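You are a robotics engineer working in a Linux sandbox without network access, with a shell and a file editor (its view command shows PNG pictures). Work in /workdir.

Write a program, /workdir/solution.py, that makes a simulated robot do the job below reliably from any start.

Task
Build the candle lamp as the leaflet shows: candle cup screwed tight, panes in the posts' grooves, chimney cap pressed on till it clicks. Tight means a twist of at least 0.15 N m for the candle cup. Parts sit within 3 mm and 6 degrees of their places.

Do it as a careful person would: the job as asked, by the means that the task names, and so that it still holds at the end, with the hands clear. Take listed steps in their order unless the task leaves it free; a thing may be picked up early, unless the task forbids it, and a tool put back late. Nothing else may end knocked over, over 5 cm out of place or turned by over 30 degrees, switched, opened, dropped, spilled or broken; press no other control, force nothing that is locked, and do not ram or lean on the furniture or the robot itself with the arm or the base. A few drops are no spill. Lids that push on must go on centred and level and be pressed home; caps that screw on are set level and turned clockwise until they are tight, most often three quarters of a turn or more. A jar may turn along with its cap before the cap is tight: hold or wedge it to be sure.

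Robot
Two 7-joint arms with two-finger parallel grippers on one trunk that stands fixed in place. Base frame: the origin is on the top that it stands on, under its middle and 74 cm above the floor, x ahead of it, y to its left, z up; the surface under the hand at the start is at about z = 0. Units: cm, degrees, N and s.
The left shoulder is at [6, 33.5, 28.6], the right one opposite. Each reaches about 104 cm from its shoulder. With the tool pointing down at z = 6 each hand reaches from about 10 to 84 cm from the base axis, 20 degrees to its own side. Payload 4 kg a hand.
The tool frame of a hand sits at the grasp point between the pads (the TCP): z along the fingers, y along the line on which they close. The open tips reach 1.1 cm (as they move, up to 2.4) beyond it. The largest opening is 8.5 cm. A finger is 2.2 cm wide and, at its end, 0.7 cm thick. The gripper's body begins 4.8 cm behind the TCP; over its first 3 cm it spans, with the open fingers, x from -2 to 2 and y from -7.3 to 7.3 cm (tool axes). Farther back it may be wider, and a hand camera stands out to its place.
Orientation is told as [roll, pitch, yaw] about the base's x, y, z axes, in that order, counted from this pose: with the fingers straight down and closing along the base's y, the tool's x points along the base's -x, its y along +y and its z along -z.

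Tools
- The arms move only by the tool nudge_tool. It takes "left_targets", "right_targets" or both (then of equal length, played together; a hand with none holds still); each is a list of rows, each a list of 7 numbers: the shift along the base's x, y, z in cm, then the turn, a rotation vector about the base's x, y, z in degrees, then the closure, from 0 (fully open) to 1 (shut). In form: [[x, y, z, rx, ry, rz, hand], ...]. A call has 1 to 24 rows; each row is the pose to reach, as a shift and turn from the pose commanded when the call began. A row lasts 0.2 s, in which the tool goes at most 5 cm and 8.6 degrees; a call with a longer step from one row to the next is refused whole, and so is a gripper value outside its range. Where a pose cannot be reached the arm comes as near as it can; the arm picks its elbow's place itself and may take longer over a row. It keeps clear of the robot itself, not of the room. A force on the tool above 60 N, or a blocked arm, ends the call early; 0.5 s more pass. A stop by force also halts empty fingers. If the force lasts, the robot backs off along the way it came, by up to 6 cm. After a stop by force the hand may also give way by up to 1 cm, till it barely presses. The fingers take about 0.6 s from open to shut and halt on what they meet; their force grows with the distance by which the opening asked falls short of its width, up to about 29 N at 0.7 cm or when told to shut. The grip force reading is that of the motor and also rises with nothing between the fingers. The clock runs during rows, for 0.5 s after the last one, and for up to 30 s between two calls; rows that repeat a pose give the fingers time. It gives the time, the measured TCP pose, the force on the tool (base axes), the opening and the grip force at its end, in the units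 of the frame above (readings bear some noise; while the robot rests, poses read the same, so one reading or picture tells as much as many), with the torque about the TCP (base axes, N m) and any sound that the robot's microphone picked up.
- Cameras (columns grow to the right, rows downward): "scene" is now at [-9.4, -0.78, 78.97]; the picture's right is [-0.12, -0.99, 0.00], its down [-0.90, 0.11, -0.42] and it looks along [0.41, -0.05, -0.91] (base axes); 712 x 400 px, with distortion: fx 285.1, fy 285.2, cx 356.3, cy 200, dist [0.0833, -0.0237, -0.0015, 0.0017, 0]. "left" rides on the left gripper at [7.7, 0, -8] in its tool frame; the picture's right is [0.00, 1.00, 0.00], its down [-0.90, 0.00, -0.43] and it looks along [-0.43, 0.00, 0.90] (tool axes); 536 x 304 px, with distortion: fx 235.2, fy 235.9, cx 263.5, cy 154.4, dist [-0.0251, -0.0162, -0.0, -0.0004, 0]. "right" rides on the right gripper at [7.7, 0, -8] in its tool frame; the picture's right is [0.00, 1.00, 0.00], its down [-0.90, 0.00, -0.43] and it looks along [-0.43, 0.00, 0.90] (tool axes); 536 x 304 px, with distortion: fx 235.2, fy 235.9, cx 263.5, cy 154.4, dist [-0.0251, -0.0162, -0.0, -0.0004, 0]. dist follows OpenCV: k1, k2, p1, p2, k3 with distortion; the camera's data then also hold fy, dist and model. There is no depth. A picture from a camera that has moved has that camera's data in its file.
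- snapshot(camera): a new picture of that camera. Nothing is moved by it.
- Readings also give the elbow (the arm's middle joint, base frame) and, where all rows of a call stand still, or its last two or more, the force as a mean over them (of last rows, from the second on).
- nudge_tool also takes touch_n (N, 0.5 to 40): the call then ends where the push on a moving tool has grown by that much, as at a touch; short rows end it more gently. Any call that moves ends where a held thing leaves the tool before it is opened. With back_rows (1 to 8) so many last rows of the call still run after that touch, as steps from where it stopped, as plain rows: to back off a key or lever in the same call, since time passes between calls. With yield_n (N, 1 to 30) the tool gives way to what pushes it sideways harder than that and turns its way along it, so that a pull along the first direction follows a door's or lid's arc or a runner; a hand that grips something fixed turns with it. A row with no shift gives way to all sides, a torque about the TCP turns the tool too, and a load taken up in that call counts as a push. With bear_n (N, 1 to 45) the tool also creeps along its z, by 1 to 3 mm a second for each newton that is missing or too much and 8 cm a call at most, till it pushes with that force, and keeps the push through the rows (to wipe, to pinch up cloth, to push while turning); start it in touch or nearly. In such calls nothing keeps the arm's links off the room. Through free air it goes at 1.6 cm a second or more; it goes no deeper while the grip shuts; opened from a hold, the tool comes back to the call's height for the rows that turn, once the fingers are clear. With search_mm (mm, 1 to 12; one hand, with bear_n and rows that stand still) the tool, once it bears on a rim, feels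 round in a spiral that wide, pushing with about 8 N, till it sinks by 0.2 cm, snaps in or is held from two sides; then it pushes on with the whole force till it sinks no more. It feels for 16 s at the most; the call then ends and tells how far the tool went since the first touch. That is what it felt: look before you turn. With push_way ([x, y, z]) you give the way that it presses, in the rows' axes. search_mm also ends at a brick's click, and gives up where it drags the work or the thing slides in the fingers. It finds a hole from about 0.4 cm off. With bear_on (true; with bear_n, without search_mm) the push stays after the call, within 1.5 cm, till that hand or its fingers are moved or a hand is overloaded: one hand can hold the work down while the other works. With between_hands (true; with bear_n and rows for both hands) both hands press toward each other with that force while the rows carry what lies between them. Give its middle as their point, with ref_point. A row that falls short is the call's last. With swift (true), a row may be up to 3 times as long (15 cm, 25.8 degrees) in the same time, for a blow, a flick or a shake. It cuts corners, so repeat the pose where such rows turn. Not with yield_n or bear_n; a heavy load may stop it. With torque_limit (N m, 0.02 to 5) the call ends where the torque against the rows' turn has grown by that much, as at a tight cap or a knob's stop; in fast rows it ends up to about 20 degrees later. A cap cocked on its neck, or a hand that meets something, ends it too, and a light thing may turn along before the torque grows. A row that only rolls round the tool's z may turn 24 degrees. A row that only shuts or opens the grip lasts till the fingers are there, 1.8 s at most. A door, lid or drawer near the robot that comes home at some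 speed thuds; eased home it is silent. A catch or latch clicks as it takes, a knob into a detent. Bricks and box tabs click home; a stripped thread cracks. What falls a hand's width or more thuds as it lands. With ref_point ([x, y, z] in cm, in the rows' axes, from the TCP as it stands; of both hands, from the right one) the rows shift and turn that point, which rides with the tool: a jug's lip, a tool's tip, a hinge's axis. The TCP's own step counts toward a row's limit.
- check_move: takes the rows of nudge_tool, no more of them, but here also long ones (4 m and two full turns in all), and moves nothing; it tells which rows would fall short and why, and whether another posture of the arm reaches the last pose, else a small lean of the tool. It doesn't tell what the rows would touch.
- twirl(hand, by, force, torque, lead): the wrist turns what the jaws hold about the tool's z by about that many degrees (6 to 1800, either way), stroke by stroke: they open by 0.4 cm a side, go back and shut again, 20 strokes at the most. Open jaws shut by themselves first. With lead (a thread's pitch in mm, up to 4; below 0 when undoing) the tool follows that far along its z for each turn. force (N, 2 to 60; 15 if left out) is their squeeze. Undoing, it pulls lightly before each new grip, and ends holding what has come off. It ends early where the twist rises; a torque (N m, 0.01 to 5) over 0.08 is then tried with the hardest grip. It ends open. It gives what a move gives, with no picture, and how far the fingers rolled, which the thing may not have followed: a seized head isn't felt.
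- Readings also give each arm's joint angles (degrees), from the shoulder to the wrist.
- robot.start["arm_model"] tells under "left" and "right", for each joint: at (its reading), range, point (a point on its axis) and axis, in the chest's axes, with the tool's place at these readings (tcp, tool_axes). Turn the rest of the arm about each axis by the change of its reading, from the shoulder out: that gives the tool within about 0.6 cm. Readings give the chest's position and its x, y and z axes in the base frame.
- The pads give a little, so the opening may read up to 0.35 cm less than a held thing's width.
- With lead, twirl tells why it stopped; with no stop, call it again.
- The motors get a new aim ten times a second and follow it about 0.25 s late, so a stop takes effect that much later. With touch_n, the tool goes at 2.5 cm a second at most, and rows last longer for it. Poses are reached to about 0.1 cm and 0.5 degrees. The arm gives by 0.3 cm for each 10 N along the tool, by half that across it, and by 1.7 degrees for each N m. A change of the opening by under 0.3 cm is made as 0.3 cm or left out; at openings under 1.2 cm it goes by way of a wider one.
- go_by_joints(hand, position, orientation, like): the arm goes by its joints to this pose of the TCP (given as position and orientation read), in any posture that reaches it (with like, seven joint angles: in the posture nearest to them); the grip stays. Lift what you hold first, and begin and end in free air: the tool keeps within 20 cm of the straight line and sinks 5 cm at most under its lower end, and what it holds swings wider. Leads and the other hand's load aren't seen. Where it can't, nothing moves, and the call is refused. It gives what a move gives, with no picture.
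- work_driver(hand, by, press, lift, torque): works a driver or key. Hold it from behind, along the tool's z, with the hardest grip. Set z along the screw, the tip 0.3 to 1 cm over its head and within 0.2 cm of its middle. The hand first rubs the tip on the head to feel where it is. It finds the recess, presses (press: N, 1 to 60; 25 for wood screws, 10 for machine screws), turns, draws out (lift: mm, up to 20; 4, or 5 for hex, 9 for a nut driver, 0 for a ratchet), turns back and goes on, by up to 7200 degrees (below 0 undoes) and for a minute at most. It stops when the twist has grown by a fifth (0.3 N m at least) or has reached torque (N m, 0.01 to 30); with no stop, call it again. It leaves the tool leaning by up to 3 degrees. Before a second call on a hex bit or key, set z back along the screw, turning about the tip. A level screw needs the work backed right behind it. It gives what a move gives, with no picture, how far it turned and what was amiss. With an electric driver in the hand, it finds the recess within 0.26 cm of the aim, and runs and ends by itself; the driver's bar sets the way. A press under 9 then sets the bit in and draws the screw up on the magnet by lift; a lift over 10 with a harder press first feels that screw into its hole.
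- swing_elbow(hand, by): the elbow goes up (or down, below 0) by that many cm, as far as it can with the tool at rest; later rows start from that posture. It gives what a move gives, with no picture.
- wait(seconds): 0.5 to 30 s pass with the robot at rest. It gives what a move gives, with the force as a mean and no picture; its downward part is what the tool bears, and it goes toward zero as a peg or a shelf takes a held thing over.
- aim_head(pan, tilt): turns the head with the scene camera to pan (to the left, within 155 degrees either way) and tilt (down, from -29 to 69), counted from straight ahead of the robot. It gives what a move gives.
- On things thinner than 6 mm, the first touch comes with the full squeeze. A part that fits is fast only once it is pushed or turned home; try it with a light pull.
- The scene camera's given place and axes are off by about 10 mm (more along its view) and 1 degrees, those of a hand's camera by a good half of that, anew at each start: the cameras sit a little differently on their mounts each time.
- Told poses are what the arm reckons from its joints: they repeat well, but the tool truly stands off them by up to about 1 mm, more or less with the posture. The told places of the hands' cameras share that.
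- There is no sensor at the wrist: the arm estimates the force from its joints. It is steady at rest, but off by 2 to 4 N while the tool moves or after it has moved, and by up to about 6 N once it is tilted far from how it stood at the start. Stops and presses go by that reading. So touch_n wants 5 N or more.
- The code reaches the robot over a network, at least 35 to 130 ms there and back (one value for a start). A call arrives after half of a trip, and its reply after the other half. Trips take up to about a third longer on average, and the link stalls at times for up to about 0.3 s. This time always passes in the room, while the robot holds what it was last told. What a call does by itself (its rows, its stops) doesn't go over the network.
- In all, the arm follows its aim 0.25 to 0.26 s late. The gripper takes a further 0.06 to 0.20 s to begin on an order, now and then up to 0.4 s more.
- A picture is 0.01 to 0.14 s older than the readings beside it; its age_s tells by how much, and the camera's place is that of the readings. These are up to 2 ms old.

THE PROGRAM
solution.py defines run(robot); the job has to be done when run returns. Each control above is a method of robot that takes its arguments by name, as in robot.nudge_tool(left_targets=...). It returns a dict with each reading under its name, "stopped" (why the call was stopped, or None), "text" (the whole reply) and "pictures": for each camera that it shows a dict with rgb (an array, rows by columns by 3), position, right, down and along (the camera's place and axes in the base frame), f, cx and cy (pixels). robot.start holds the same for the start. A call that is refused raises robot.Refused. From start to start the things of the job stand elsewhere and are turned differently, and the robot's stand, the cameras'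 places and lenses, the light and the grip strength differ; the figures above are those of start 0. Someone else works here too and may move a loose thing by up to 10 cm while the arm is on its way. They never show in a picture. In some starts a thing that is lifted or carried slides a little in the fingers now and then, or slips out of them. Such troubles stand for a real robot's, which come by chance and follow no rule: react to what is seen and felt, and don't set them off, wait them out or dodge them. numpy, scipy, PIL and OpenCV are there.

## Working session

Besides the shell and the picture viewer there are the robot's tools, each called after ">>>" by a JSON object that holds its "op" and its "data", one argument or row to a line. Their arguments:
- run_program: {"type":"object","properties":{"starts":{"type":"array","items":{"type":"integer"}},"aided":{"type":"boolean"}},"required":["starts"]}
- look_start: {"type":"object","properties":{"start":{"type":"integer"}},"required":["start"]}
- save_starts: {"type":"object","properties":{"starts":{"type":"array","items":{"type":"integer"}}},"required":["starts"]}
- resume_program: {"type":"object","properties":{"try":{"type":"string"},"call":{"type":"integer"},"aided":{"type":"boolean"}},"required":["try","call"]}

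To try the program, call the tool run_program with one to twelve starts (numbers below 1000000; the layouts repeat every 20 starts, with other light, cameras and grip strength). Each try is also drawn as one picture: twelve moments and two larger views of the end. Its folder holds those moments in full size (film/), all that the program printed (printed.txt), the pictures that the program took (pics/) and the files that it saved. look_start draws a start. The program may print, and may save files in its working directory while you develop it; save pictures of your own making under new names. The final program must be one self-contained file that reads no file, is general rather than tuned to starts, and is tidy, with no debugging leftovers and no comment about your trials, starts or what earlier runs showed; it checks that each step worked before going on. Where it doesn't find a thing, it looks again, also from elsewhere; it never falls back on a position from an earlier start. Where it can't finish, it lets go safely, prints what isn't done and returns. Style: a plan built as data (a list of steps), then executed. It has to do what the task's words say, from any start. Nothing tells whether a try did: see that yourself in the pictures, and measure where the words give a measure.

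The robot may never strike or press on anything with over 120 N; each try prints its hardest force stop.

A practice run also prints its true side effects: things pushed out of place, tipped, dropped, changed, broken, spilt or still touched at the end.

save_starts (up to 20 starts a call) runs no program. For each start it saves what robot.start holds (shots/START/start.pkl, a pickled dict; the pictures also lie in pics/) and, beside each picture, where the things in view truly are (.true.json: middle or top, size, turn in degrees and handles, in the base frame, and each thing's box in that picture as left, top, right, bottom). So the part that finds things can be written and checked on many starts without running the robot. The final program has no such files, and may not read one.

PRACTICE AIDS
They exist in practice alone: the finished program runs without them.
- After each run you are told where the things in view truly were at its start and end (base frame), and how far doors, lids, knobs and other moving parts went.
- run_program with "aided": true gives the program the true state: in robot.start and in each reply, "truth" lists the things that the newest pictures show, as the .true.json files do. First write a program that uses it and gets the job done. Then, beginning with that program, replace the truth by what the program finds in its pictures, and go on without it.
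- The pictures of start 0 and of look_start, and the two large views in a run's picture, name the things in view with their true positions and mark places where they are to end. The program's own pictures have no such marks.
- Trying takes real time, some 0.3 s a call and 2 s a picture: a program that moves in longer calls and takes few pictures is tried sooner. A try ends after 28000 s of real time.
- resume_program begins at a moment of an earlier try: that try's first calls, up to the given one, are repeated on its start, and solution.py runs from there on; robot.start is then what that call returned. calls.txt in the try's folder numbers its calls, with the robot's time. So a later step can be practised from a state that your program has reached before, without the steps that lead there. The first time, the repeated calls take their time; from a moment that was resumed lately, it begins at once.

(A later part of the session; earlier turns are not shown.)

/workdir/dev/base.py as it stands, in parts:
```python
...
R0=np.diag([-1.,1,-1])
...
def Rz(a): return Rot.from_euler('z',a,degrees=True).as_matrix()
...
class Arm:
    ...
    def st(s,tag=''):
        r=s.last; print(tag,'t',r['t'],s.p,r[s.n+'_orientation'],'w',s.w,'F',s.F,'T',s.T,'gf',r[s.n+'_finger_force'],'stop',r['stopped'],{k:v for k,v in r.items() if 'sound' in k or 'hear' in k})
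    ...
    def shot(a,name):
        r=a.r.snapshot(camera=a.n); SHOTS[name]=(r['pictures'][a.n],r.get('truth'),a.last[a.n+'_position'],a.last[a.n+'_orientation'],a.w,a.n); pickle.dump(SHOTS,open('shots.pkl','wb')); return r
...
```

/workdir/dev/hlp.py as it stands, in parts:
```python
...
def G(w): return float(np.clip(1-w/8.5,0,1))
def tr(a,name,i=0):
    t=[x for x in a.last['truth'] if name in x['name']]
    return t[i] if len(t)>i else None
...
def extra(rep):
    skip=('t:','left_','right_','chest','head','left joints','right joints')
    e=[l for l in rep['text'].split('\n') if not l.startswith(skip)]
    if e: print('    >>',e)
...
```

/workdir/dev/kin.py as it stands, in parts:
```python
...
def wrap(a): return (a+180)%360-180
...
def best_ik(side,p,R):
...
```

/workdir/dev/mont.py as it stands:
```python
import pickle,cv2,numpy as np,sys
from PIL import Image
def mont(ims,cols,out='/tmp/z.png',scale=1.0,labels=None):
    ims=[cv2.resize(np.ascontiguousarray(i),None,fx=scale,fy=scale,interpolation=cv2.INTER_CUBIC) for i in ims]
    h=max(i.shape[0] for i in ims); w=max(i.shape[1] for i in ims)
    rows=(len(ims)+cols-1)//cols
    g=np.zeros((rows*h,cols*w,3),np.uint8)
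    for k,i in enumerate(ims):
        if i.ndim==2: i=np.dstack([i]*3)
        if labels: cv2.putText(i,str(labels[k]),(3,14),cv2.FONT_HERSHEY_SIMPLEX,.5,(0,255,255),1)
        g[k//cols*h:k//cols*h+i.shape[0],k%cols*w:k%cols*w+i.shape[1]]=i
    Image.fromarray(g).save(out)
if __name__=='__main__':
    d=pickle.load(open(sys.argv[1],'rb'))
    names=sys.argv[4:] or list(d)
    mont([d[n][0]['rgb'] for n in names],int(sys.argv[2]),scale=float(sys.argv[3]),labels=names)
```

View /tmp/z.png

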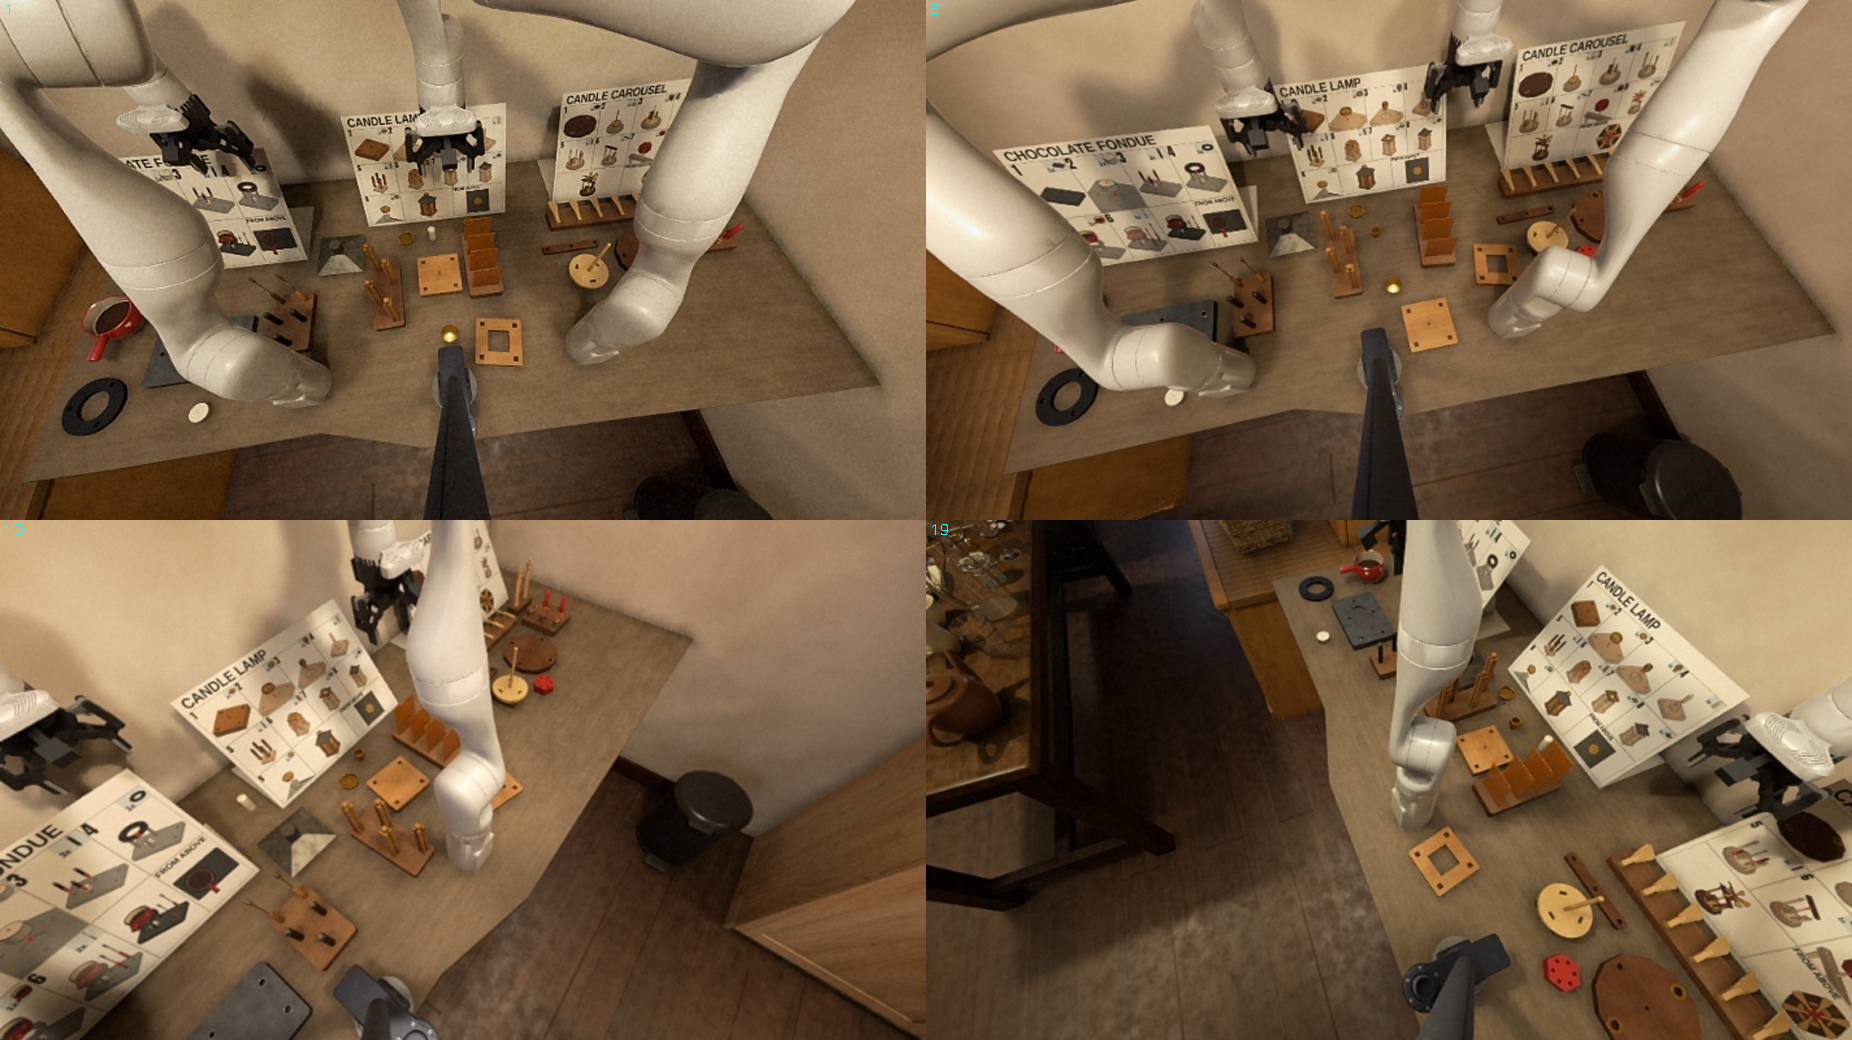

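```bash
cd /workdir/dev; cat > arm2.py <<'E'
class Arm2:
    def __init__(s,robot,name):
        s.r=robot; s.n=name; s.read(robot.start); s.P=s.p.copy(); s.Q=s.R.copy(); s.g=1. if robot.start[name+'_finger_force']>8 else G(s.w)
    read=Arm.read; st=Arm.st; shot=Arm.shot
    def go(s,p=None,R=None,g=None,step=4.5,ast=8,hold=0,n=None,**kw):
        p=s.P if p is None else np.array(p,float); R=s.Q if R is None else R
        if g is not None: s.g=g
        while True:
            rv=Rot.from_matrix(R@s.Q.T).as_rotvec(degrees=True); d=p-s.P
            N=n or max(1,int(np.ceil(max(np.linalg.norm(d)/step,np.linalg.norm(rv)/ast))))
            m=min(24-hold,N)
            rows=[[float(v) for v in list(d*k/N)+list(rv*k/N)+[s.g]] for k in range(1,m+1)]
            rep=s.r.nudge_tool(**{s.n+'_targets':rows+[rows[-1]]*hold},**kw); s.read(rep)
            short=any('out of reach' in k for k in rep)
            if short: print('SHORT',p,s.p)
            if rep['stopped'] or short or 'bear_n' in kw:
                if rep['stopped'] and 'touch' in str(rep['stopped']) and 'bear_n' not in kw and np.linalg.norm(d)>1e-6:
                    f=(s.p-s.P)@d/(d@d); s.P=s.P+f*d; s.Q=Rot.from_rotvec(rv*f,degrees=True).as_matrix()@s.Q
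                else: s.P=s.p.copy(); s.Q=s.R.copy()
                return rep
            s.P=s.P+d*m/N; s.Q=Rot.from_rotvec(rv*m/N,degrees=True).as_matrix()@s.Q
            if m==N: return rep
    def by(s,d,**kw): return s.go(s.P+np.array(d,float),**kw)
    def jump(s,p,R):
        p=np.array(p,float)
        if jump(s,p,R): s.P=p.copy(); s.Q=R.copy()
    def to(s,p,yaw,z=30):
        if s.P[2]<z: s.go([s.P[0],s.P[1],z])
        R=Rz(yaw)@R0; pp=np.array([p[0],p[1],z])
        q=best_ik(s.n,pp,R); q0=np.array(s.last[s.n+'_joint angles'])
        dy=Rot.from_matrix(R@s.Q.T).as_rotvec(degrees=True)[2]
        if q is not None and abs(q[6]-q0[6])<170 and abs(q[6])<165: s.go(pp,R)
        else: s.jump(pp,R)
        if p[2]!=z: s.go(p,R)
def near(a,name,xy):
    return min([x for x in a.last['truth'] if name in x['name']],key=lambda x:np.hypot(x['centre'][0]-xy[0],x['centre'][1]-xy[1]))
def pn(a,name,xy):
    x=near(a,name,xy); print('     ',x['name'],x['centre'],x['yaw'],x['tilt'],x['foot_top_z']); return x
def scene(a):
    r=a.r.snapshot(camera='scene'); return r
E
cat > t4.py <<'E'
def run(robot):
    L=Arm2(robot,'left'); A=Arm2(robot,'right')
    L.jump([30,50,40.],Rz(180)@R0)
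    posts=[x for x in A.last['truth'] if x['name']=='grooved post']
    F=np.array(tr(A,'foot')['centre'][:2]); print(F,posts)
    # corner (sx,sy) needs post yaw: (-,-):0  (+,-):90  (+,+):180  (-,+):-90
    jobs=[(0,(-1,-1),0,180),(1,(1,1),180,180),(2,(1,-1),90,180),(3,(-1,1),-90,-90)]
    for i,(sx,sy),ty,gy in jobs:
        P=posts[i]; xy=P['centre'][:2]; py=P['yaw']
        dy=wrap(ty-py); y0=py+90*round((gy-py)/90)
        if abs(wrap(y0+dy-40))<25: y0+=90
        A.go(g=G(3.6)); A.to(xy+[19],y0); A.shot(f'p{i}pre'); P=pn(A,'post',xy); xy=P['centre'][:2]
        A.go(xy+[12.6],hold=1); A.st('at'); extra(A.go(g=1.)); A.st('grip'); A.shot(f'p{i}grip'); pn(A,'post',xy)
        extra(A.by([0,0,3],step=1)); A.st('lift')
        F=np.array(tr(A,'foot')['centre'][:2]) if tr(A,'foot') else F
        T=F+4.1*np.array([sx,sy])
        A.to([T[0],T[1],15.],y0+dy); A.shot(f'p{i}over'); x=pn(A,'post',T); f=pn(A,'foot',F)
        T=np.array(f['centre'][:2])+4.1*np.array([sx,sy])
        c=T-np.array(x['centre'][:2])+A.P[:2]
        for off in ([(.25,0),(.15,0),(.1,0),(0,0)],[(0,.2),(0,.15),(0,.1),(0,0)],[(.3,.3)],[(0,0)])[i]:
            A.go([c[0]+off[0],c[1]+off[1],13.8])
            rep=A.go([c[0]+off[0],c[1]+off[1],11.9],step=.2,touch_n=7); A.st(f'down {off}'); extra(rep)
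            if i==2:
                rep=A.go(bear_n=8,search_mm=5,hold=2); A.st('search'); extra(rep)
            if A.p[2]<12.7: break
        A.shot(f'p{i}in'); pn(A,'post',T); pn(A,'foot',F)
        if i==0:
            rep=A.by([0,0,-1],step=.2,touch_n=25); A.st('push'); extra(rep)
            rep=A.by([0,0,1],step=.2,touch_n=7); A.st('pull'); extra(rep); A.shot('pull'); pn(A,'post',T); pn(A,'foot',F)
            rep=A.by([0,0,-1.5],step=.2,touch_n=7); A.st('push'); extra(rep)
        A.go(g=G(3.6)); A.by([0,0,6]); A.shot(f'p{i}done'); pn(A,'post',T); pn(A,'foot',F)
E
cat base.py kin.py hlp.py arm2.py t4.py > ../solution.py
```

```text
(no output)
```

>>> {"op": "run_program", "data": {
  "starts": [1],
  "aided": true
}}

```text
start 1: the program ran to its end; ended at 138 s after 89 calls; force stops 0; side effects: none; picture: runs/011_start1/film.png
truly, at the start (base frame, cm): lamp foot middle [29.5, 0.6, 1.7], turned -90.0 degrees; drip dish middle [43.1, 9.2, 0.5], turned -94.0 degrees; lamp candle middle [42.7, 1.4, 2.5], turned 77.0 degrees; grooved post middle [18.2, 12.5, 8.2], turned 92.0 degrees; grooved post middle [23.1, 16.7, 8.2], turned -178.0 degrees; grooved post middle [28.2, 12.8, 8.2], turned 92.0 degrees; grooved post middle [33.1, 17.0, 8.2], turned 92.0 degrees; amber pane middle [23.9, -11.3, 6.9], turned -90.0 degrees; amber pane middle [29.1, -11.3, 6.9], turned -90.0 degrees; amber pane middle [33.9, -11.3, 6.9], turned -90.0 degrees; amber pane middle [38.9, -11.3, 6.9], turned -90.0 degrees; lamp top frame middle [9.3, -12.1, 0.6], turned 80.0 degrees; lamp roof middle [39.9, 27.6, 3.3], turned 179.0 degrees; candle cup middle [45.1, -9.6, 1.5], turned 118.0 degrees; chimney cap middle [12.9, -0.3, 1.1], turned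 -134.0 degrees; fondue leaflet middle [49.5, 58.0, 13.3], turned -90.0 degrees
truly, at the end (base frame, cm): lamp foot middle [29.6, 0.9, 1.7], turned -89.0 degrees; drip dish middle [43.1, 9.2, 0.5], turned -94.0 degrees; lamp candle middle [42.7, 1.4, 2.5], turned 77.0 degrees; grooved post middle [25.3, -3.3, 7.8], turned 1.0 degrees; grooved post middle [33.6, 5.0, 7.8], turned -179.0 degrees; grooved post middle [31.2, -2.6, 6.6], turned 91.0 degrees; grooved post middle [25.4, 4.9, 7.8], turned -89.0 degrees; amber pane middle [23.9, -11.3, 6.9], turned -90.0 degrees; amber pane middle [29.1, -11.3, 6.9], turned -90.0 degrees; amber pane middle [33.9, -11.3, 6.9], turned -90.0 degrees; amber pane middle [38.9, -11.3, 6.9], turned -90.0 degrees; lamp top frame middle [9.3, -12.1, 0.6], turned 80.0 degrees; lamp roof middle [39.9, 27.6, 3.3], turned 179.0 degrees; candle cup middle [45.1, -9.6, 1.5], turned 118.0 degrees; chimney cap middle [12.9, -0.3, 1.1], turned -134.0 degrees; post holder middle [25.7, 14.6, 1.2], turned -88.0 degrees
top None {}
      grooved post [28.2, 12.7, 8.2] 92.0 1 [1.3, 15.0]
lift t 86.0 [28.17 12.69 15.58] [-0.4, -0.2, -178.0] w 1.79 F [-1.1 -0.3  0.7] T [ 0.17 -0.3  -0.2 ] gf 37.8 stop None {}
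      grooved post [33.5, -3.5, 10.5] 90.0 1 [3.6, 17.3]
      lamp foot [29.5, 0.6, 1.7] -90.0 0 [0.0, 3.3]
down (0.3, 0.3) t 93.9 [33.91 -3.22 13.28] [-0.4, 0.1, 179.9] w 1.79 F [-1.4 -1.3  1.8] T [ 0.44 -0.24  0.03] gf 37.3 stop stopped in row 5 (right hand): the force on the tool changed by as much as was asked; the commanded pose now lies on the row's line, as far along as the tool got {}
    >> ["stopped in row 5 (right hand): the force on the tool changed by as much as was asked; the commanded pose now lies on the row's line, as far along as the tool got"]
   NEWKEY 'the right tool went since the first touch' [0.24, 0.61, -0.16]
search t 111.1 [34.2  -2.56 13.12] [-0.5, -0.1, -179.5] w 1.79 F [-4.7  0.8  8.3] T [-0.04 -0.29 -0.1 ] gf 37.1 stop None {}
    >> ['the right tool went since the first touch: [0.24, 0.61, -0.16]']
      grooved post [34.3, -2.6, 8.9] 91.0 4 [2.0, 15.8]
      lamp foot [29.6, 0.9, 1.7] -89.0 0 [0.0, 3.3]
      grooved post [31.2, -2.6, 6.6] 91.0 47 [1.2, 12.0]
      lamp foot [29.6, 0.9, 1.7] -89.0 0 [0.0, 3.3]
      grooved post [33.1, 16.9, 8.2] 92.0 0 [1.3, 15.0]
at t 121.6 [33.17 16.81 12.21] [0.1, 0.1, -88.3] w 3.58 F [-2.3  0.2  0.8] T [ 0.14 -0.48  0.09] gf 0.0 stop None {}
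grip t 122.8 [33.17 16.81 12.24] [0.0, 0.2, -88.3] w 1.79 F [-2.3  0.3  0.9] T [ 0.13 -0.45  0.08] gf 37.7 stop None {}
      grooved post [33.1, 16.9, 8.2] 92.0 0 [1.3, 15.0]
lift t 124.1 [33.2  16.88 15.29] [0.1, 0.2, -88.3] w 1.79 F [-0.6 -0.3  0.3] T [ 0.15 -0.16 -0.14] gf 37.9 stop None {}
      grooved post [25.6, 4.8, 10.6] -90.0 0 [3.7, 17.4]
      lamp foot [29.6, 0.9, 1.7] -89.0 0 [0.0, 3.3]
down (0, 0) t 135.7 [25.49  5.09 12.88] [0.3, 0.1, 90.0] w 1.79 F [-0.7 -0.5  3. ] T [ 0.28 -0.2   0.22] gf 37.3 stop stopped in row 6 (right hand): the force on the tool changed by as much as was asked; the commanded pose now lies on the row's line, as far along as the tool got {}
    >> ["stopped in row 6 (right hand): the force on the tool changed by as much as was asked; the commanded pose now lies on the row's line, as far along as the tool got"]
      grooved post [25.5, 5.0, 8.8] -90.0 0 [1.9, 15.6]
      lamp foot [29.6, 0.9, 1.7] -89.0 0 [0.0, 3.3]
      grooved post [25.4, 4.9, 7.8] -89.0 0 [0.9, 14.6]
      lamp foot [29.6, 0.9, 1.7] -89.0 0 [0.0, 3.3]
```

```bash
cd /workdir; cut -c1-190 runs/011_start1/printed.txt | grep -v '>> \["stopped' | head -70; python3 dev/mont.py runs/011_start1/shots.pkl 3 1.2 p0pre p0grip p0over p0in p1over p1in p2in p2done p3in
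```

```text
jump [32. -7. 58. 92.  6. 91. 26.] [33.9, -9.6, 59.1, 93.7, 8.1, 91.1, 24.9] [ 0.   -0.02  0.  ] 9.4 None
[29.5  0.6] [{'name': 'grooved post', 'centre': [18.2, 12.5, 8.2], 'size': [1.8, 1.8, 13.7], 'yaw': 92.0, 'tilt': 0, 'foot_top_z': [1.3, 15.0]}, {'name': 'grooved post', 'centre': [23.1, 16.
   NEWKEY 'left_mean force' [1.42, -1.12, -0.21]
   NEWKEY 'right_mean force' [0.02, 0.06, 0.01]
   NEWKEY "right joints allow a turn about the tool's z of" [360.0, -40.0]
jump [ 62.  24. -20.  78.   8.  79. -80.] [62.9, 24.2, -18.7, 78.3, 7.9, 78.8, -79.7] [ 0.04 -0.04  0.03] 11.6 None
      grooved post [18.2, 12.5, 8.2] 92.0 0 [1.3, 15.0]
at t 25.0 [18.14 12.48 12.59] [0.2, 0.1, -178.1] w 3.58 F [-2.4 -0.1  1.1] T [ 0.29 -0.43  0.05] gf 0.2 stop None {}
grip t 26.2 [18.19 12.49 12.61] [0.1, 0.2, -178.1] w 1.79 F [-1.9  0.5  1.3] T [ 0.15 -0.38  0.07] gf 38.5 stop None {}
      grooved post [18.2, 12.4, 8.2] 92.0 0 [1.3, 15.0]
lift t 27.5 [18.16 12.53 15.64] [0.1, 0.1, -178.1] w 1.79 F [-0.9 -1.   1.4] T [ 0.34 -0.16  0.03] gf 37.7 stop None {}
      grooved post [25.3, -3.6, 10.5] 0.0 0 [3.6, 17.3]
      lamp foot [29.5, 0.6, 1.7] -90.0 0 [0.0, 3.3]
   NEWKEY 'stopped in row 6 (right hand)' "the force on the tool changed by as much as was asked; the commanded pose now lies on the row's line, as far along as the tool got"
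down (0.25, 0) t 35.9 [25.74 -3.42 13.3 ] [0.0, 0.2, 90.0] w 1.79 F [-0.4 -0.6  3.3] T [0.24 0.1  0.13] gf 37.6 stop stopped in row 6 (right hand): the force on the tool changed by as much a
down (0.15, 0) t 38.5 [25.65 -3.43 13.3 ] [0.1, 0.2, 90.0] w 1.79 F [-0.9  0.4  1.7] T [-0.06 -0.2   0.2 ] gf 37.9 stop stopped in row 6 (right hand): the force on the tool changed by as muc
   NEWKEY 'stopped in row 5 (right hand)' "the force on the tool changed by as much as was asked; the commanded pose now lies on the row's line, as far along as the tool got"
down (0.1, 0) t 40.9 [25.65 -3.31 13.32] [0.0, 0.2, 90.0] w 1.79 F [-1.4  2.1  1.7] T [-0.3  -0.26  0.24] gf 37.5 stop stopped in row 5 (right hand): the force on the tool changed by as much
down (0, 0) t 43.5 [25.45 -3.4  13.18] [0.0, 0.2, 90.0] w 1.79 F [-2.2  0.4  0.2] T [ 0.07 -0.34  0.03] gf 37.5 stop stopped in row 6 (right hand): the force on the tool changed by as much a
      grooved post [25.4, -3.4, 8.7] 0.0 0 [1.9, 15.6]
      lamp foot [29.5, 0.6, 1.7] -90.0 0 [0.0, 3.3]
push t 45.2 [25.47 -3.41 12.21] [0.0, 0.1, 90.0] w 1.79 F [-2.   1.3  3.4] T [ 0.14 -0.36  0.21] gf 37.8 stop None {}
pull t 46.8 [25.43 -3.47 13.22] [0.0, 0.1, 90.0] w 1.79 F [-2.4  0.4 -0.5] T [ 0.09 -0.54 -0.22] gf 37.5 stop None {}
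      grooved post [25.4, -3.5, 8.8] 0.0 0 [1.9, 15.6]
      lamp foot [29.5, 0.6, 1.7] -90.0 0 [0.0, 3.3]
   NEWKEY 'stopped in row 8 (right hand)' "the force on the tool changed by as much as was asked; the commanded pose now lies on the row's line, as far along as the tool got"
push t 49.2 [25.42 -3.43 12.21] [0.0, 0.2, 90.0] w 1.79 F [-3.2 -0.4  0.5] T [ 0.1  -0.37  0.18] gf 37.8 stop stopped in row 8 (right hand): the force on the tool changed by as much as was a
      grooved post [25.4, -3.5, 7.8] 0.0 0 [0.9, 14.6]
      lamp foot [29.5, 0.6, 1.7] -90.0 0 [0.0, 3.3]
      grooved post [23.1, 16.6, 8.2] -178.0 0 [1.3, 15.0]
at t 58.9 [23.16 16.55 12.62] [-0.1, -0.2, -178.0] w 3.58 F [-0.4  0.5  2. ] T [ 0.06 -0.21  0.05] gf 0.0 stop None {}
grip t 59.8 [23.16 16.55 12.61] [-0.2, -0.2, -178.0] w 1.79 F [-0.3  0.7  2. ] T [ 0.07 -0.2   0.07] gf 38.4 stop None {}
      grooved post [23.1, 16.5, 8.2] -178.0 0 [1.3, 15.0]
lift t 61.1 [23.15 16.56 15.61] [-0.2, -0.2, -178.0] w 1.79 F [-2.1 -0.8 -0.6] T [ 0.25 -0.41 -0.24] gf 38.3 stop None {}
      grooved post [33.6, 4.7, 10.5] -180.0 0 [3.7, 17.4]
      lamp foot [29.5, 0.6, 1.7] -90.0 0 [0.0, 3.3]
down (0, 0.2) t 70.3 [33.68  4.96 13.32] [0.3, -0.2, -180.0] w 1.79 F [0.  0.  2.5] T [-0.09 -0.05  0.13] gf 37.9 stop stopped in row 6 (right hand): the force on the tool changed by as much
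down (0, 0.15) t 73.7 [33.61  4.8  12.2 ] [0.2, -0.2, -179.9] w 1.79 F [-1.9 -1.2  6.4] T [ 0.17 -0.12  0.09] gf 37.6 stop None {}
      grooved post [33.5, 4.8, 7.8] -180.0 0 [0.9, 14.6]
      lamp foot [29.5, 0.6, 1.7] -90.0 0 [0.0, 3.3]
      grooved post [33.5, 4.7, 7.8] -180.0 0 [0.9, 14.6]
      lamp foot [29.5, 0.6, 1.7] -90.0 0 [0.0, 3.3]
      grooved post [28.2, 12.8, 8.2] 92.0 0 [1.3, 15.0]
at t 83.5 [28.12 12.66 12.56] [-0.3, -0.2, -178.0] w 3.58 F [0.1 0.8 1.4] T [-0.16 -0.05 -0.02] gf 0.0 stop None {}
grip t 84.7 [28.24 12.68 12.61] [-0.4, -0.1, -178.0] w 1.79 F [-0.1  0.7  1.9] T [-0.05 -0.22  0.11] gf 38.3 stop None {}
      grooved post [28.2, 12.7, 8.2] 92.0 1 [1.3, 15.0]
lift t 86.0 [28.17 12.69 15.58] [-0.4, -0.2, -178.0] w 1.79 F [-1.1 -0.3  0.7] T [ 0.17 -0.3  -0.2 ] gf 37.8 stop None {}
      grooved post [33.5, -3.5, 10.5] 90.0 1 [3.6, 17.3]
      lamp foot [29.5, 0.6, 1.7] -90.0 0 [0.0, 3.3]
down (0.3, 0.3) t 93.9 [33.91 -3.22 13.28] [-0.4, 0.1, 179.9] w 1.79 F [-1.4 -1.3  1.8] T [ 0.44 -0.24  0.03] gf 37.3 stop stopped in row 5 (right hand): the force on the tool changed by as 
   NEWKEY 'the right tool went since the first touch' [0.24, 0.61, -0.16]
search t 111.1 [34.2  -2.56 13.12] [-0.5, -0.1, -179.5] w 1.79 F [-4.7  0.8  8.3] T [-0.04 -0.29 -0.1 ] gf 37.1 stop None {}
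    >> ['the right tool went since the first touch: [0.24, 0.61, -0.16]']
      grooved post [34.3, -2.6, 8.9] 91.0 4 [2.0, 15.8]
      lamp foot [29.6, 0.9, 1.7] -89.0 0 [0.0, 3.3]
      grooved post [31.2, -2.6, 6.6] 91.0 47 [1.2, 12.0]
      lamp foot [29.6, 0.9, 1.7] -89.0 0 [0.0, 3.3]
      grooved post [33.1, 16.9, 8.2] 92.0 0 [1.3, 15.0]
at t 121.6 [33.17 16.81 12.21] [0.1, 0.1, -88.3] w 3.58 F [-2.3  0.2  0.8] T [ 0.14 -0.48  0.09] gf 0.0 stop None {}
grip t 122.8 [33.17 16.81 12.24] [0.0, 0.2, -88.3] w 1.79 F [-2.3  0.3  0.9] T [ 0.13 -0.45  0.08] gf 37.7 stop None {}
      grooved post [33.1, 16.9, 8.2] 92.0 0 [1.3, 15.0]
lift t 124.1 [33.2  16.88 15.29] [0.1, 0.2, -88.3] w 1.79 F [-0.6 -0.3  0.3] T [ 0.15 -0.16 -0.14] gf 37.9 stop None {}
      grooved post [25.6, 4.8, 10.6] -90.0 0 [3.7, 17.4]
      lamp foot [29.6, 0.9, 1.7] -89.0 0 [0.0, 3.3]
down (0, 0) t 135.7 [25.49  5.09 12.88] [0.3, 0.1, 90.0] w 1.79 F [-0.7 -0.5  3. ] T [ 0.28 -0.2   0.22] gf 37.3 stop stopped in row 6 (right hand): the force on the tool changed by as much 
      grooved post [25.5, 5.0, 8.8] -90.0 0 [1.9, 15.6]
      lamp foot [29.6, 0.9, 1.7] -89.0 0 [0.0, 3.3]
      grooved post [25.4, 4.9, 7.8] -89.0 0 [0.9, 14.6]
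      lamp foot [29.6, 0.9, 1.7] -89.0 0 [0.0, 3.3]
```

View /tmp/z.png

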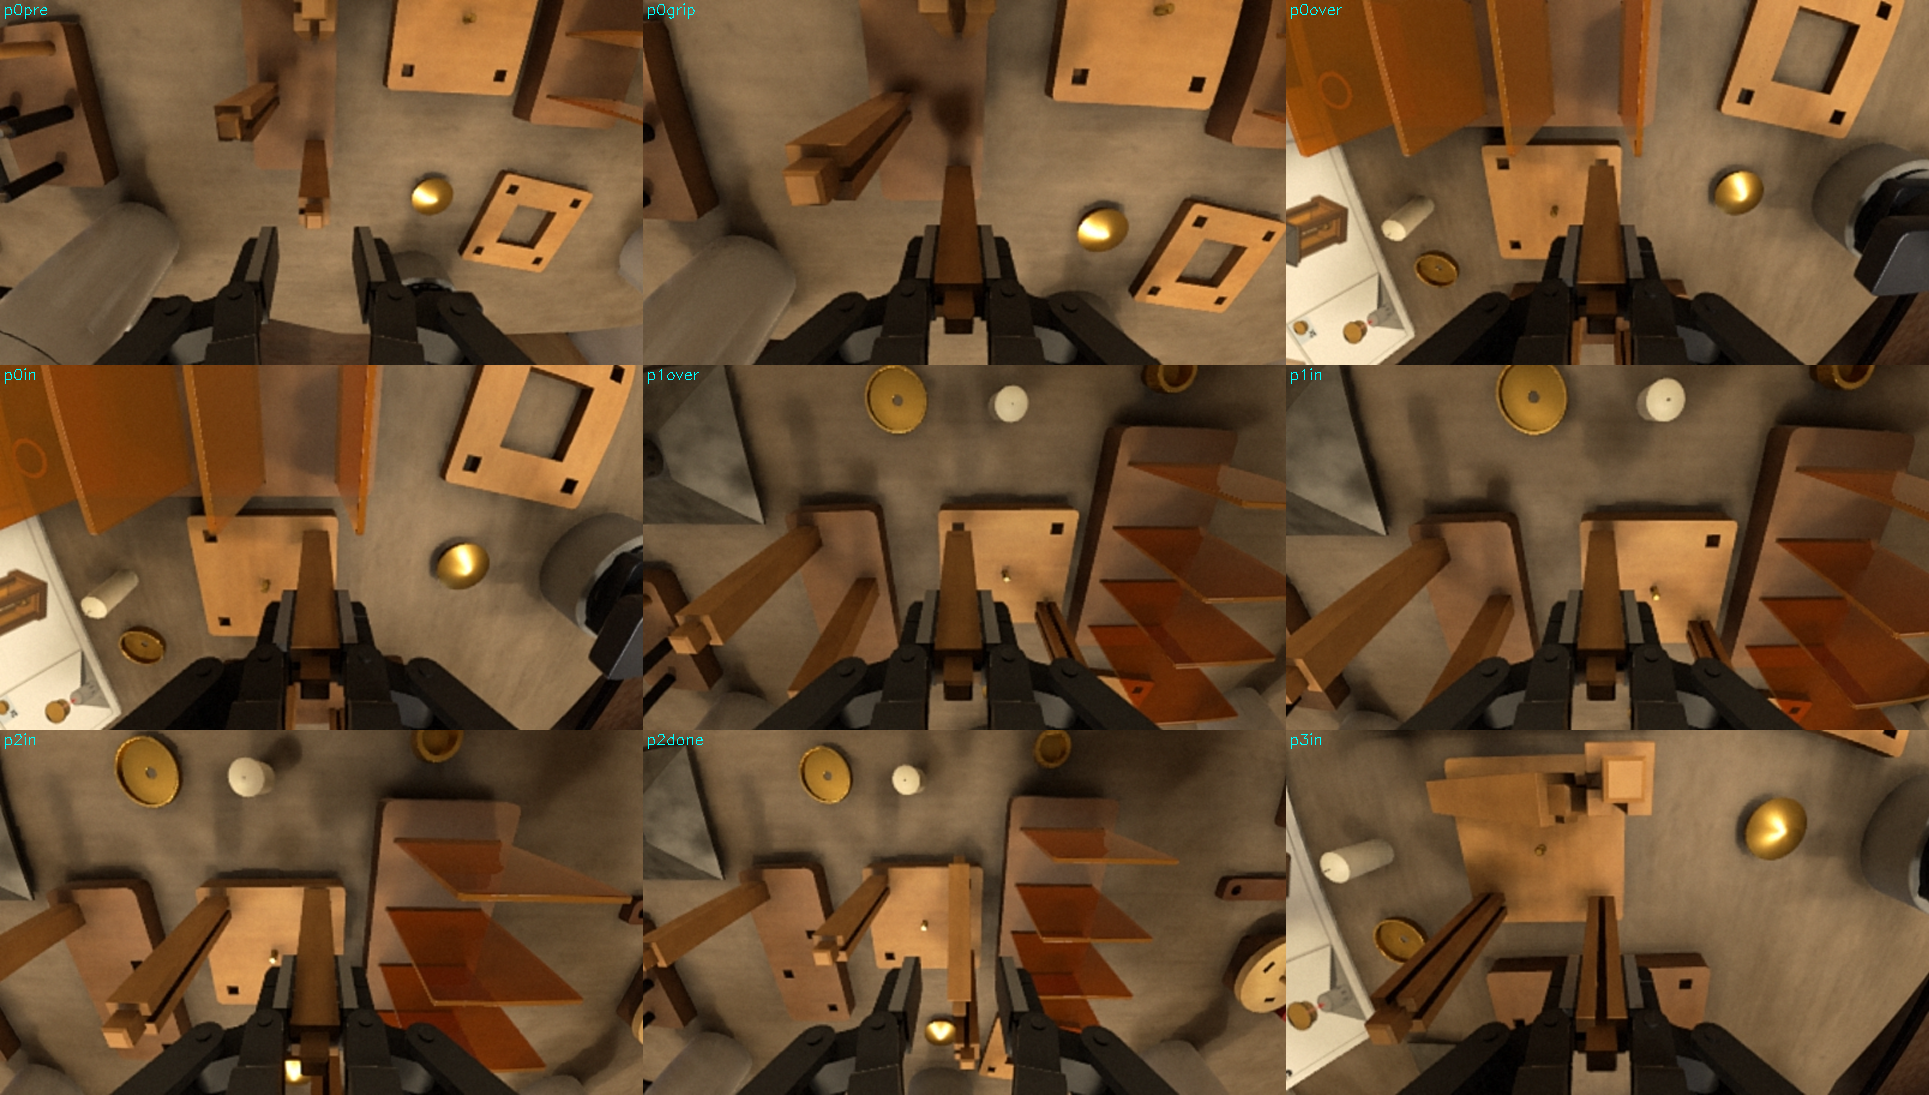

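```bash
cd /workdir; cut -c1-150 runs/011_start1/calls.txt | sed -n 52,72p; python3 - <<'E'
import pickle
d=pickle.load(open('runs/011_start1/shots.pkl','rb'))
p=d['p0over'][0]; print({k:v for k,v in p.items() if k!='rgb'}, d['p0over'][2:])
E
```

```text
52 79.0 s nudge_tool
53 81.0 s nudge_tool
54 82.2 s nudge_tool
55 82.3 s snapshot
56 83.5 s nudge_tool
57 84.7 s nudge_tool
58 84.8 s snapshot
59 86.0 s nudge_tool
60 88.2 s nudge_tool
61 89.7 s nudge_tool
62 91.2 s nudge_tool
63 91.3 s snapshot
64 92.2 s nudge_tool
65 93.9 s nudge_tool
66 111.1 s nudge_tool
67 111.2 s snapshot
68 112.8 s nudge_tool
69 113.9 s nudge_tool
70 114.0 s snapshot
71 114.8 s nudge_tool
72 116.0 s nudge_tool
{'position': array([ 25.35, -11.23,  23.06]), 'right': array([-1.e+00,  1.e-04,  4.e-04]), 'down': array([3.000e-04, 9.040e-01, 4.275e-01]), 'along': array([-3.000e-04,  4.275e-01, -9.040e-01]), 'f': 235.2, 'cx': 263.5, 'cy': 154.4, 'fy': 235.9, 'dist': array([-0.0251, -0.0162, -0.    , -0.0004,  0.    ]), 'model': 'radial', 'age_s': 0.127} ([25.36, -3.5, 14.94], [0.0, 0.2, 90.1], 1.79, 'right')
```

```bash
cd /workdir/dev; cat >> arm2.py <<'E'
def poke(A,c,ztouch,zin,offs,f=9,tag=''):
    for off in offs:
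        p=np.array(c[:2])+off
        A.go([p[0],p[1],ztouch+.3])
        rep=A.go([p[0],p[1],ztouch-.55],step=.25,touch_n=f)
        tip_=A.p+A.R[:,2]*(A.p[2]-2)
        print(tag,'poke',np.array(off),'tcp',A.p-[c[0],c[1],ztouch],'tip',tip_[:2]-c[:2],'F',A.F,bool(rep['stopped']))
        if A.p[2]<ztouch-.3:
            rep=A.go([p[0],p[1],zin-.3],step=.4,touch_n=12); A.st('in'); return True
        A.go([p[0],p[1],ztouch+.3])
    return False
def ring(r,n=6,ph=0): return [(r*np.cos(a),r*np.sin(a)) for a in ph+np.arange(n)*2*np.pi/n]
SP=[(0,0),(0,0)]+ring(.08,4,.78)+ring(.16,8)
E
cat > t5.py <<'E'
def run(robot):
    A=Arm2(robot,'right'); F=np.array([29.5,.6])
    def ins(sx,sy,offs):
        T=F+4.1*np.array([sx,sy]); A.go(); A.shot('o'); x=pn(A,'post',T); f=pn(A,'foot',F)
        T=np.array(f['centre'][:2])+4.1*np.array([sx,sy]); c=T-np.array(x['centre'][:2])+A.p[:2]; zt=A.p[2]-x['foot_top_z'][0]+2.0
        assert poke(A,c,zt,zt-1.1,offs+SP)
        A.go(g=G(3.6)); A.by([0,0,6]); A.shot(f'done'); pn(A,'post',T); pn(A,'foot',F)
    ins(1,-1,[(x,0) for x in (.25,.2,.15,.1,.05)])
    A.to([33.1,16.9,19],-88); A.go([33.1,16.9,12.6],hold=1); A.go(g=1.); A.by([0,0,3],step=1); A.to([25.4,4.7,15],90)
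    ins(-1,1,[(0,x) for x in (.25,.2,.15,.1,.05)])
    A.to([29.5,.6,22],180); A.shot('posts')
    for x in A.last['truth']:
        if 'post' in x['name'] or 'foot' in x['name']: print(x)
    panes=[(23.9,-11.3),(29.1,-11.3),(33.9,-11.3),(38.9,-11.3)]
    for i,(sx,sy) in enumerate([(1,0),(-1,0),(0,1),(0,-1)]):
        A.go(g=G(2.2)); A.to(list(panes[i])+[18],90); A.shot(f'n{i}pre'); x=pn(A,'pane',panes[i]); xy=x['centre'][:2]
        A.go(xy+[12.4],hold=1); extra(A.go(g=1.)); A.st('grip'); A.shot(f'n{i}grip'); pn(A,'pane',xy)
        A.by([0,0,3],step=1); A.st('lift'); A.go([A.P[0],A.P[1],28]); A.shot(f'n{i}held'); pn(A,'pane',xy)
        F=np.array(tr(A,'foot')['centre'][:2]) if tr(A,'foot') else F
        T=F+4.1*np.array([sx,sy]); yaw=90 if sx else 180
        A.to([T[0],T[1],27],yaw,z=28); A.shot(f'n{i}over'); x=pn(A,'pane',T); pn(A,'foot',F)
        ps=[pn(A,'post',T+4.1*k*np.array([sy,sx]))['centre'][:2] for k in (-1,1)]
        c=np.mean(ps,0)-np.array(x['centre'][:2])+A.p[:2]; zt=A.p[2]-x['foot_top_z'][0]+13.5
        offs=[[(x,0) for x in (.25,.2,.15,.1,.05)],[(0,x) for x in (.1,.05)],[],[]][i]
        ok=poke(A,c,zt,zt-11.5,offs+SP,f=7)
        A.shot(f'n{i}in'); pn(A,'pane',T); pn(A,'foot',F)
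        if not ok: return
        A.go(g=G(1.8)); A.by([0,0,7]); A.shot(f'n{i}done'); pn(A,'pane',T); [pn(A,'post',p) for p in ps]
E
cat base.py kin.py hlp.py arm2.py t5.py > ../solution.py
```

```text
(no output)
```

>>> {"op": "resume_program", "data": {
  "try": "011_start1",
  "call": 62,
  "aided": true
}}

```text
start 1: the program ran to its end; ended at 279 s after 147 calls; force stops 0; side effects: none; picture: runs/012_start1/film.png
truly, at the start (base frame, cm): lamp foot middle [29.5, 0.6, 1.7], turned -90.0 degrees; drip dish middle [43.1, 9.2, 0.5], turned -94.0 degrees; lamp candle middle [42.7, 1.4, 2.5], turned 77.0 degrees; grooved post middle [18.2, 12.5, 8.2], turned 92.0 degrees; grooved post middle [23.1, 16.7, 8.2], turned -178.0 degrees; grooved post middle [28.2, 12.8, 8.2], turned 92.0 degrees; grooved post middle [33.1, 17.0, 8.2], turned 92.0 degrees; amber pane middle [23.9, -11.3, 6.9], turned -90.0 degrees; amber pane middle [29.1, -11.3, 6.9], turned -90.0 degrees; amber pane middle [33.9, -11.3, 6.9], turned -90.0 degrees; amber pane middle [38.9, -11.3, 6.9], turned -90.0 degrees; lamp top frame middle [9.3, -12.1, 0.6], turned 80.0 degrees; lamp roof middle [39.9, 27.6, 3.3], turned 179.0 degrees; candle cup middle [45.1, -9.6, 1.5], turned 118.0 degrees; chimney cap middle [12.9, -0.3, 1.1], turned -134.0 degrees; fondue leaflet middle [49.5, 58.0, 13.3], turned -90.0 degrees
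truly, at the end (base frame, cm): lamp foot middle [29.5, 0.6, 1.7], turned -90.0 degrees; drip dish middle [43.1, 9.2, 0.5], turned -94.0 degrees; lamp candle middle [42.7, 1.4, 2.5], turned 77.0 degrees; grooved post middle [25.4, -3.5, 7.8], turned 0.0 degrees; grooved post middle [33.6, 4.7, 7.8], turned -178.0 degrees; grooved post middle [33.7, -3.5, 7.8], turned 91.0 degrees; grooved post middle [25.4, 4.7, 7.8], turned -90.0 degrees; amber pane middle [33.7, 0.6, 7.7], turned -90.0 degrees; amber pane middle [25.5, 0.5, 7.7], turned -90.0 degrees; amber pane middle [29.5, 4.7, 7.7], turned 0.0 degrees; amber pane middle [29.5, -3.5, 7.7], turned 0.0 degrees; lamp top frame middle [9.3, -12.1, 0.6], turned 80.0 degrees; lamp roof middle [39.9, 27.6, 3.3], turned 179.0 degrees; candle cup middle [45.1, -9.6, 1.5], turned 118.0 degrees; chimney cap middle [12.9, -0.3, 1.1], turned -134.0 degrees; pane holder middle [31.5, -11.3, 1.4], turned -90.0 degrees
]
      lamp foot [29.5, 0.6, 1.7] -90.0 0 [0.0, 3.3]
      amber pane [25.5, 0.5, 7.7] -90.0 0 [2.0, 13.3]
      grooved post [25.4, 4.7, 7.8] -90.0 0 [0.9, 14.6]
      grooved post [25.5, -3.5, 7.8] 0.0 0 [0.9, 14.6]
      amber pane [33.9, -11.3, 6.9] -90.0 1 [1.2, 12.5]
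grip t 227.7 [ 33.9  -11.41  12.42] [-0.3, -0.1, 89.7] w 0.29 F [0.1 0.1 1.9] T [ 0.13 -0.46  0.04] gf 33.1 stop None {}
      amber pane [33.9, -11.3, 6.9] -90.0 1 [1.2, 12.5]
lift t 229.0 [ 33.86 -11.41  15.4 ] [-0.1, -0.1, 89.6] w 0.29 F [-1.3  0.1 -2.5] T [ 0.04 -0.24 -0.13] gf 33.2 stop None {}
      amber pane [33.9, -11.2, 22.5] -90.0 0 [16.8, 28.1]
      amber pane [29.3, 4.5, 21.4] 0.0 0 [15.8, 27.1]
      lamp foot [29.5, 0.6, 1.7] -90.0 0 [0.0, 3.3]
      grooved post [25.4, 4.7, 7.8] -90.0 0 [0.9, 14.6]
      grooved post [33.6, 4.7, 7.8] -179.0 0 [0.9, 14.6]
 poke [0 0] tcp [-0.06 -0.13 -0.62] tip [-0.06 -0.17] F [-2.3  0.2  1.3] False
in t 243.7 [29.71  4.74 13.22] [0.1, 0.1, 179.6] w 0.29 F [ 0.4 -2.2  7.6] T [ 0.38 -0.06  0.17] gf 33.0 stop None {}
      amber pane [29.5, 4.7, 7.7] 0.0 0 [2.0, 13.3]
      lamp foot [29.5, 0.6, 1.7] -90.0 0 [0.0, 3.3]
      amber pane [29.5, 4.7, 7.7] 0.0 0 [2.0, 13.3]
      grooved post [25.4, 4.7, 7.8] -90.0 0 [0.9, 14.6]
      grooved post [33.6, 4.7, 7.8] -178.0 0 [0.9, 14.6]
      amber pane [38.9, -11.3, 6.9] -90.0 1 [1.2, 12.5]
grip t 255.5 [ 38.92 -11.37  12.43] [-0.3, -0.1, 90.0] w 0.29 F [-0.1  0.4  2.5] T [ 0.13 -0.53  0.22] gf 32.9 stop None {}
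      amber pane [38.9, -11.3, 6.9] -90.0 1 [1.2, 12.5]
lift t 256.8 [ 38.91 -11.38  15.49] [-0.1, -0.1, 90.0] w 0.29 F [-1.3  1.6 -0.6] T [-0.14 -0.27 -0.13] gf 32.3 stop None {}
      amber pane [38.8, -11.3, 22.4] -90.0 0 [16.7, 28.0]
      amber pane [29.4, -3.6, 21.4] 0.0 0 [15.8, 27.1]
      lamp foot [29.5, 0.6, 1.7] -90.0 0 [0.0, 3.3]
      grooved post [33.6, -3.5, 7.8] 89.0 0 [0.9, 14.6]
      grooved post [25.4, -3.5, 7.8] 0.0 0 [0.9, 14.6]
 poke [0 0] tcp [ 0.03 -0.07 -0.07] tip [ 0.07 -0.03] F [-1.5 -1.   1. ] True
 poke [0 0] tcp [-0.03 -0.03 -0.53] tip [ 0.01 -0.03] F [-2.3  0.3 -0.9] False
in t 275.9 [29.66 -3.46 13.23] [0.0, -0.1, 179.8] w 0.29 F [-2.9 -1.5  8.1] T [ 0.1  -0.39  0.34] gf 32.6 stop None {}
      amber pane [29.5, -3.5, 7.7] 0.0 0 [2.0, 13.3]
      lamp foot [29.5, 0.6, 1.7] -90.0 0 [0.0, 3.3]
      amber pane [29.5, -3.5, 7.7] 0.0 0 [2.0, 13.3]
      grooved post [33.7, -3.5, 7.8] 91.0 0 [0.9, 14.6]
      grooved post [25.4, -3.5, 7.8] 0.0 0 [0.9, 14.6]
```

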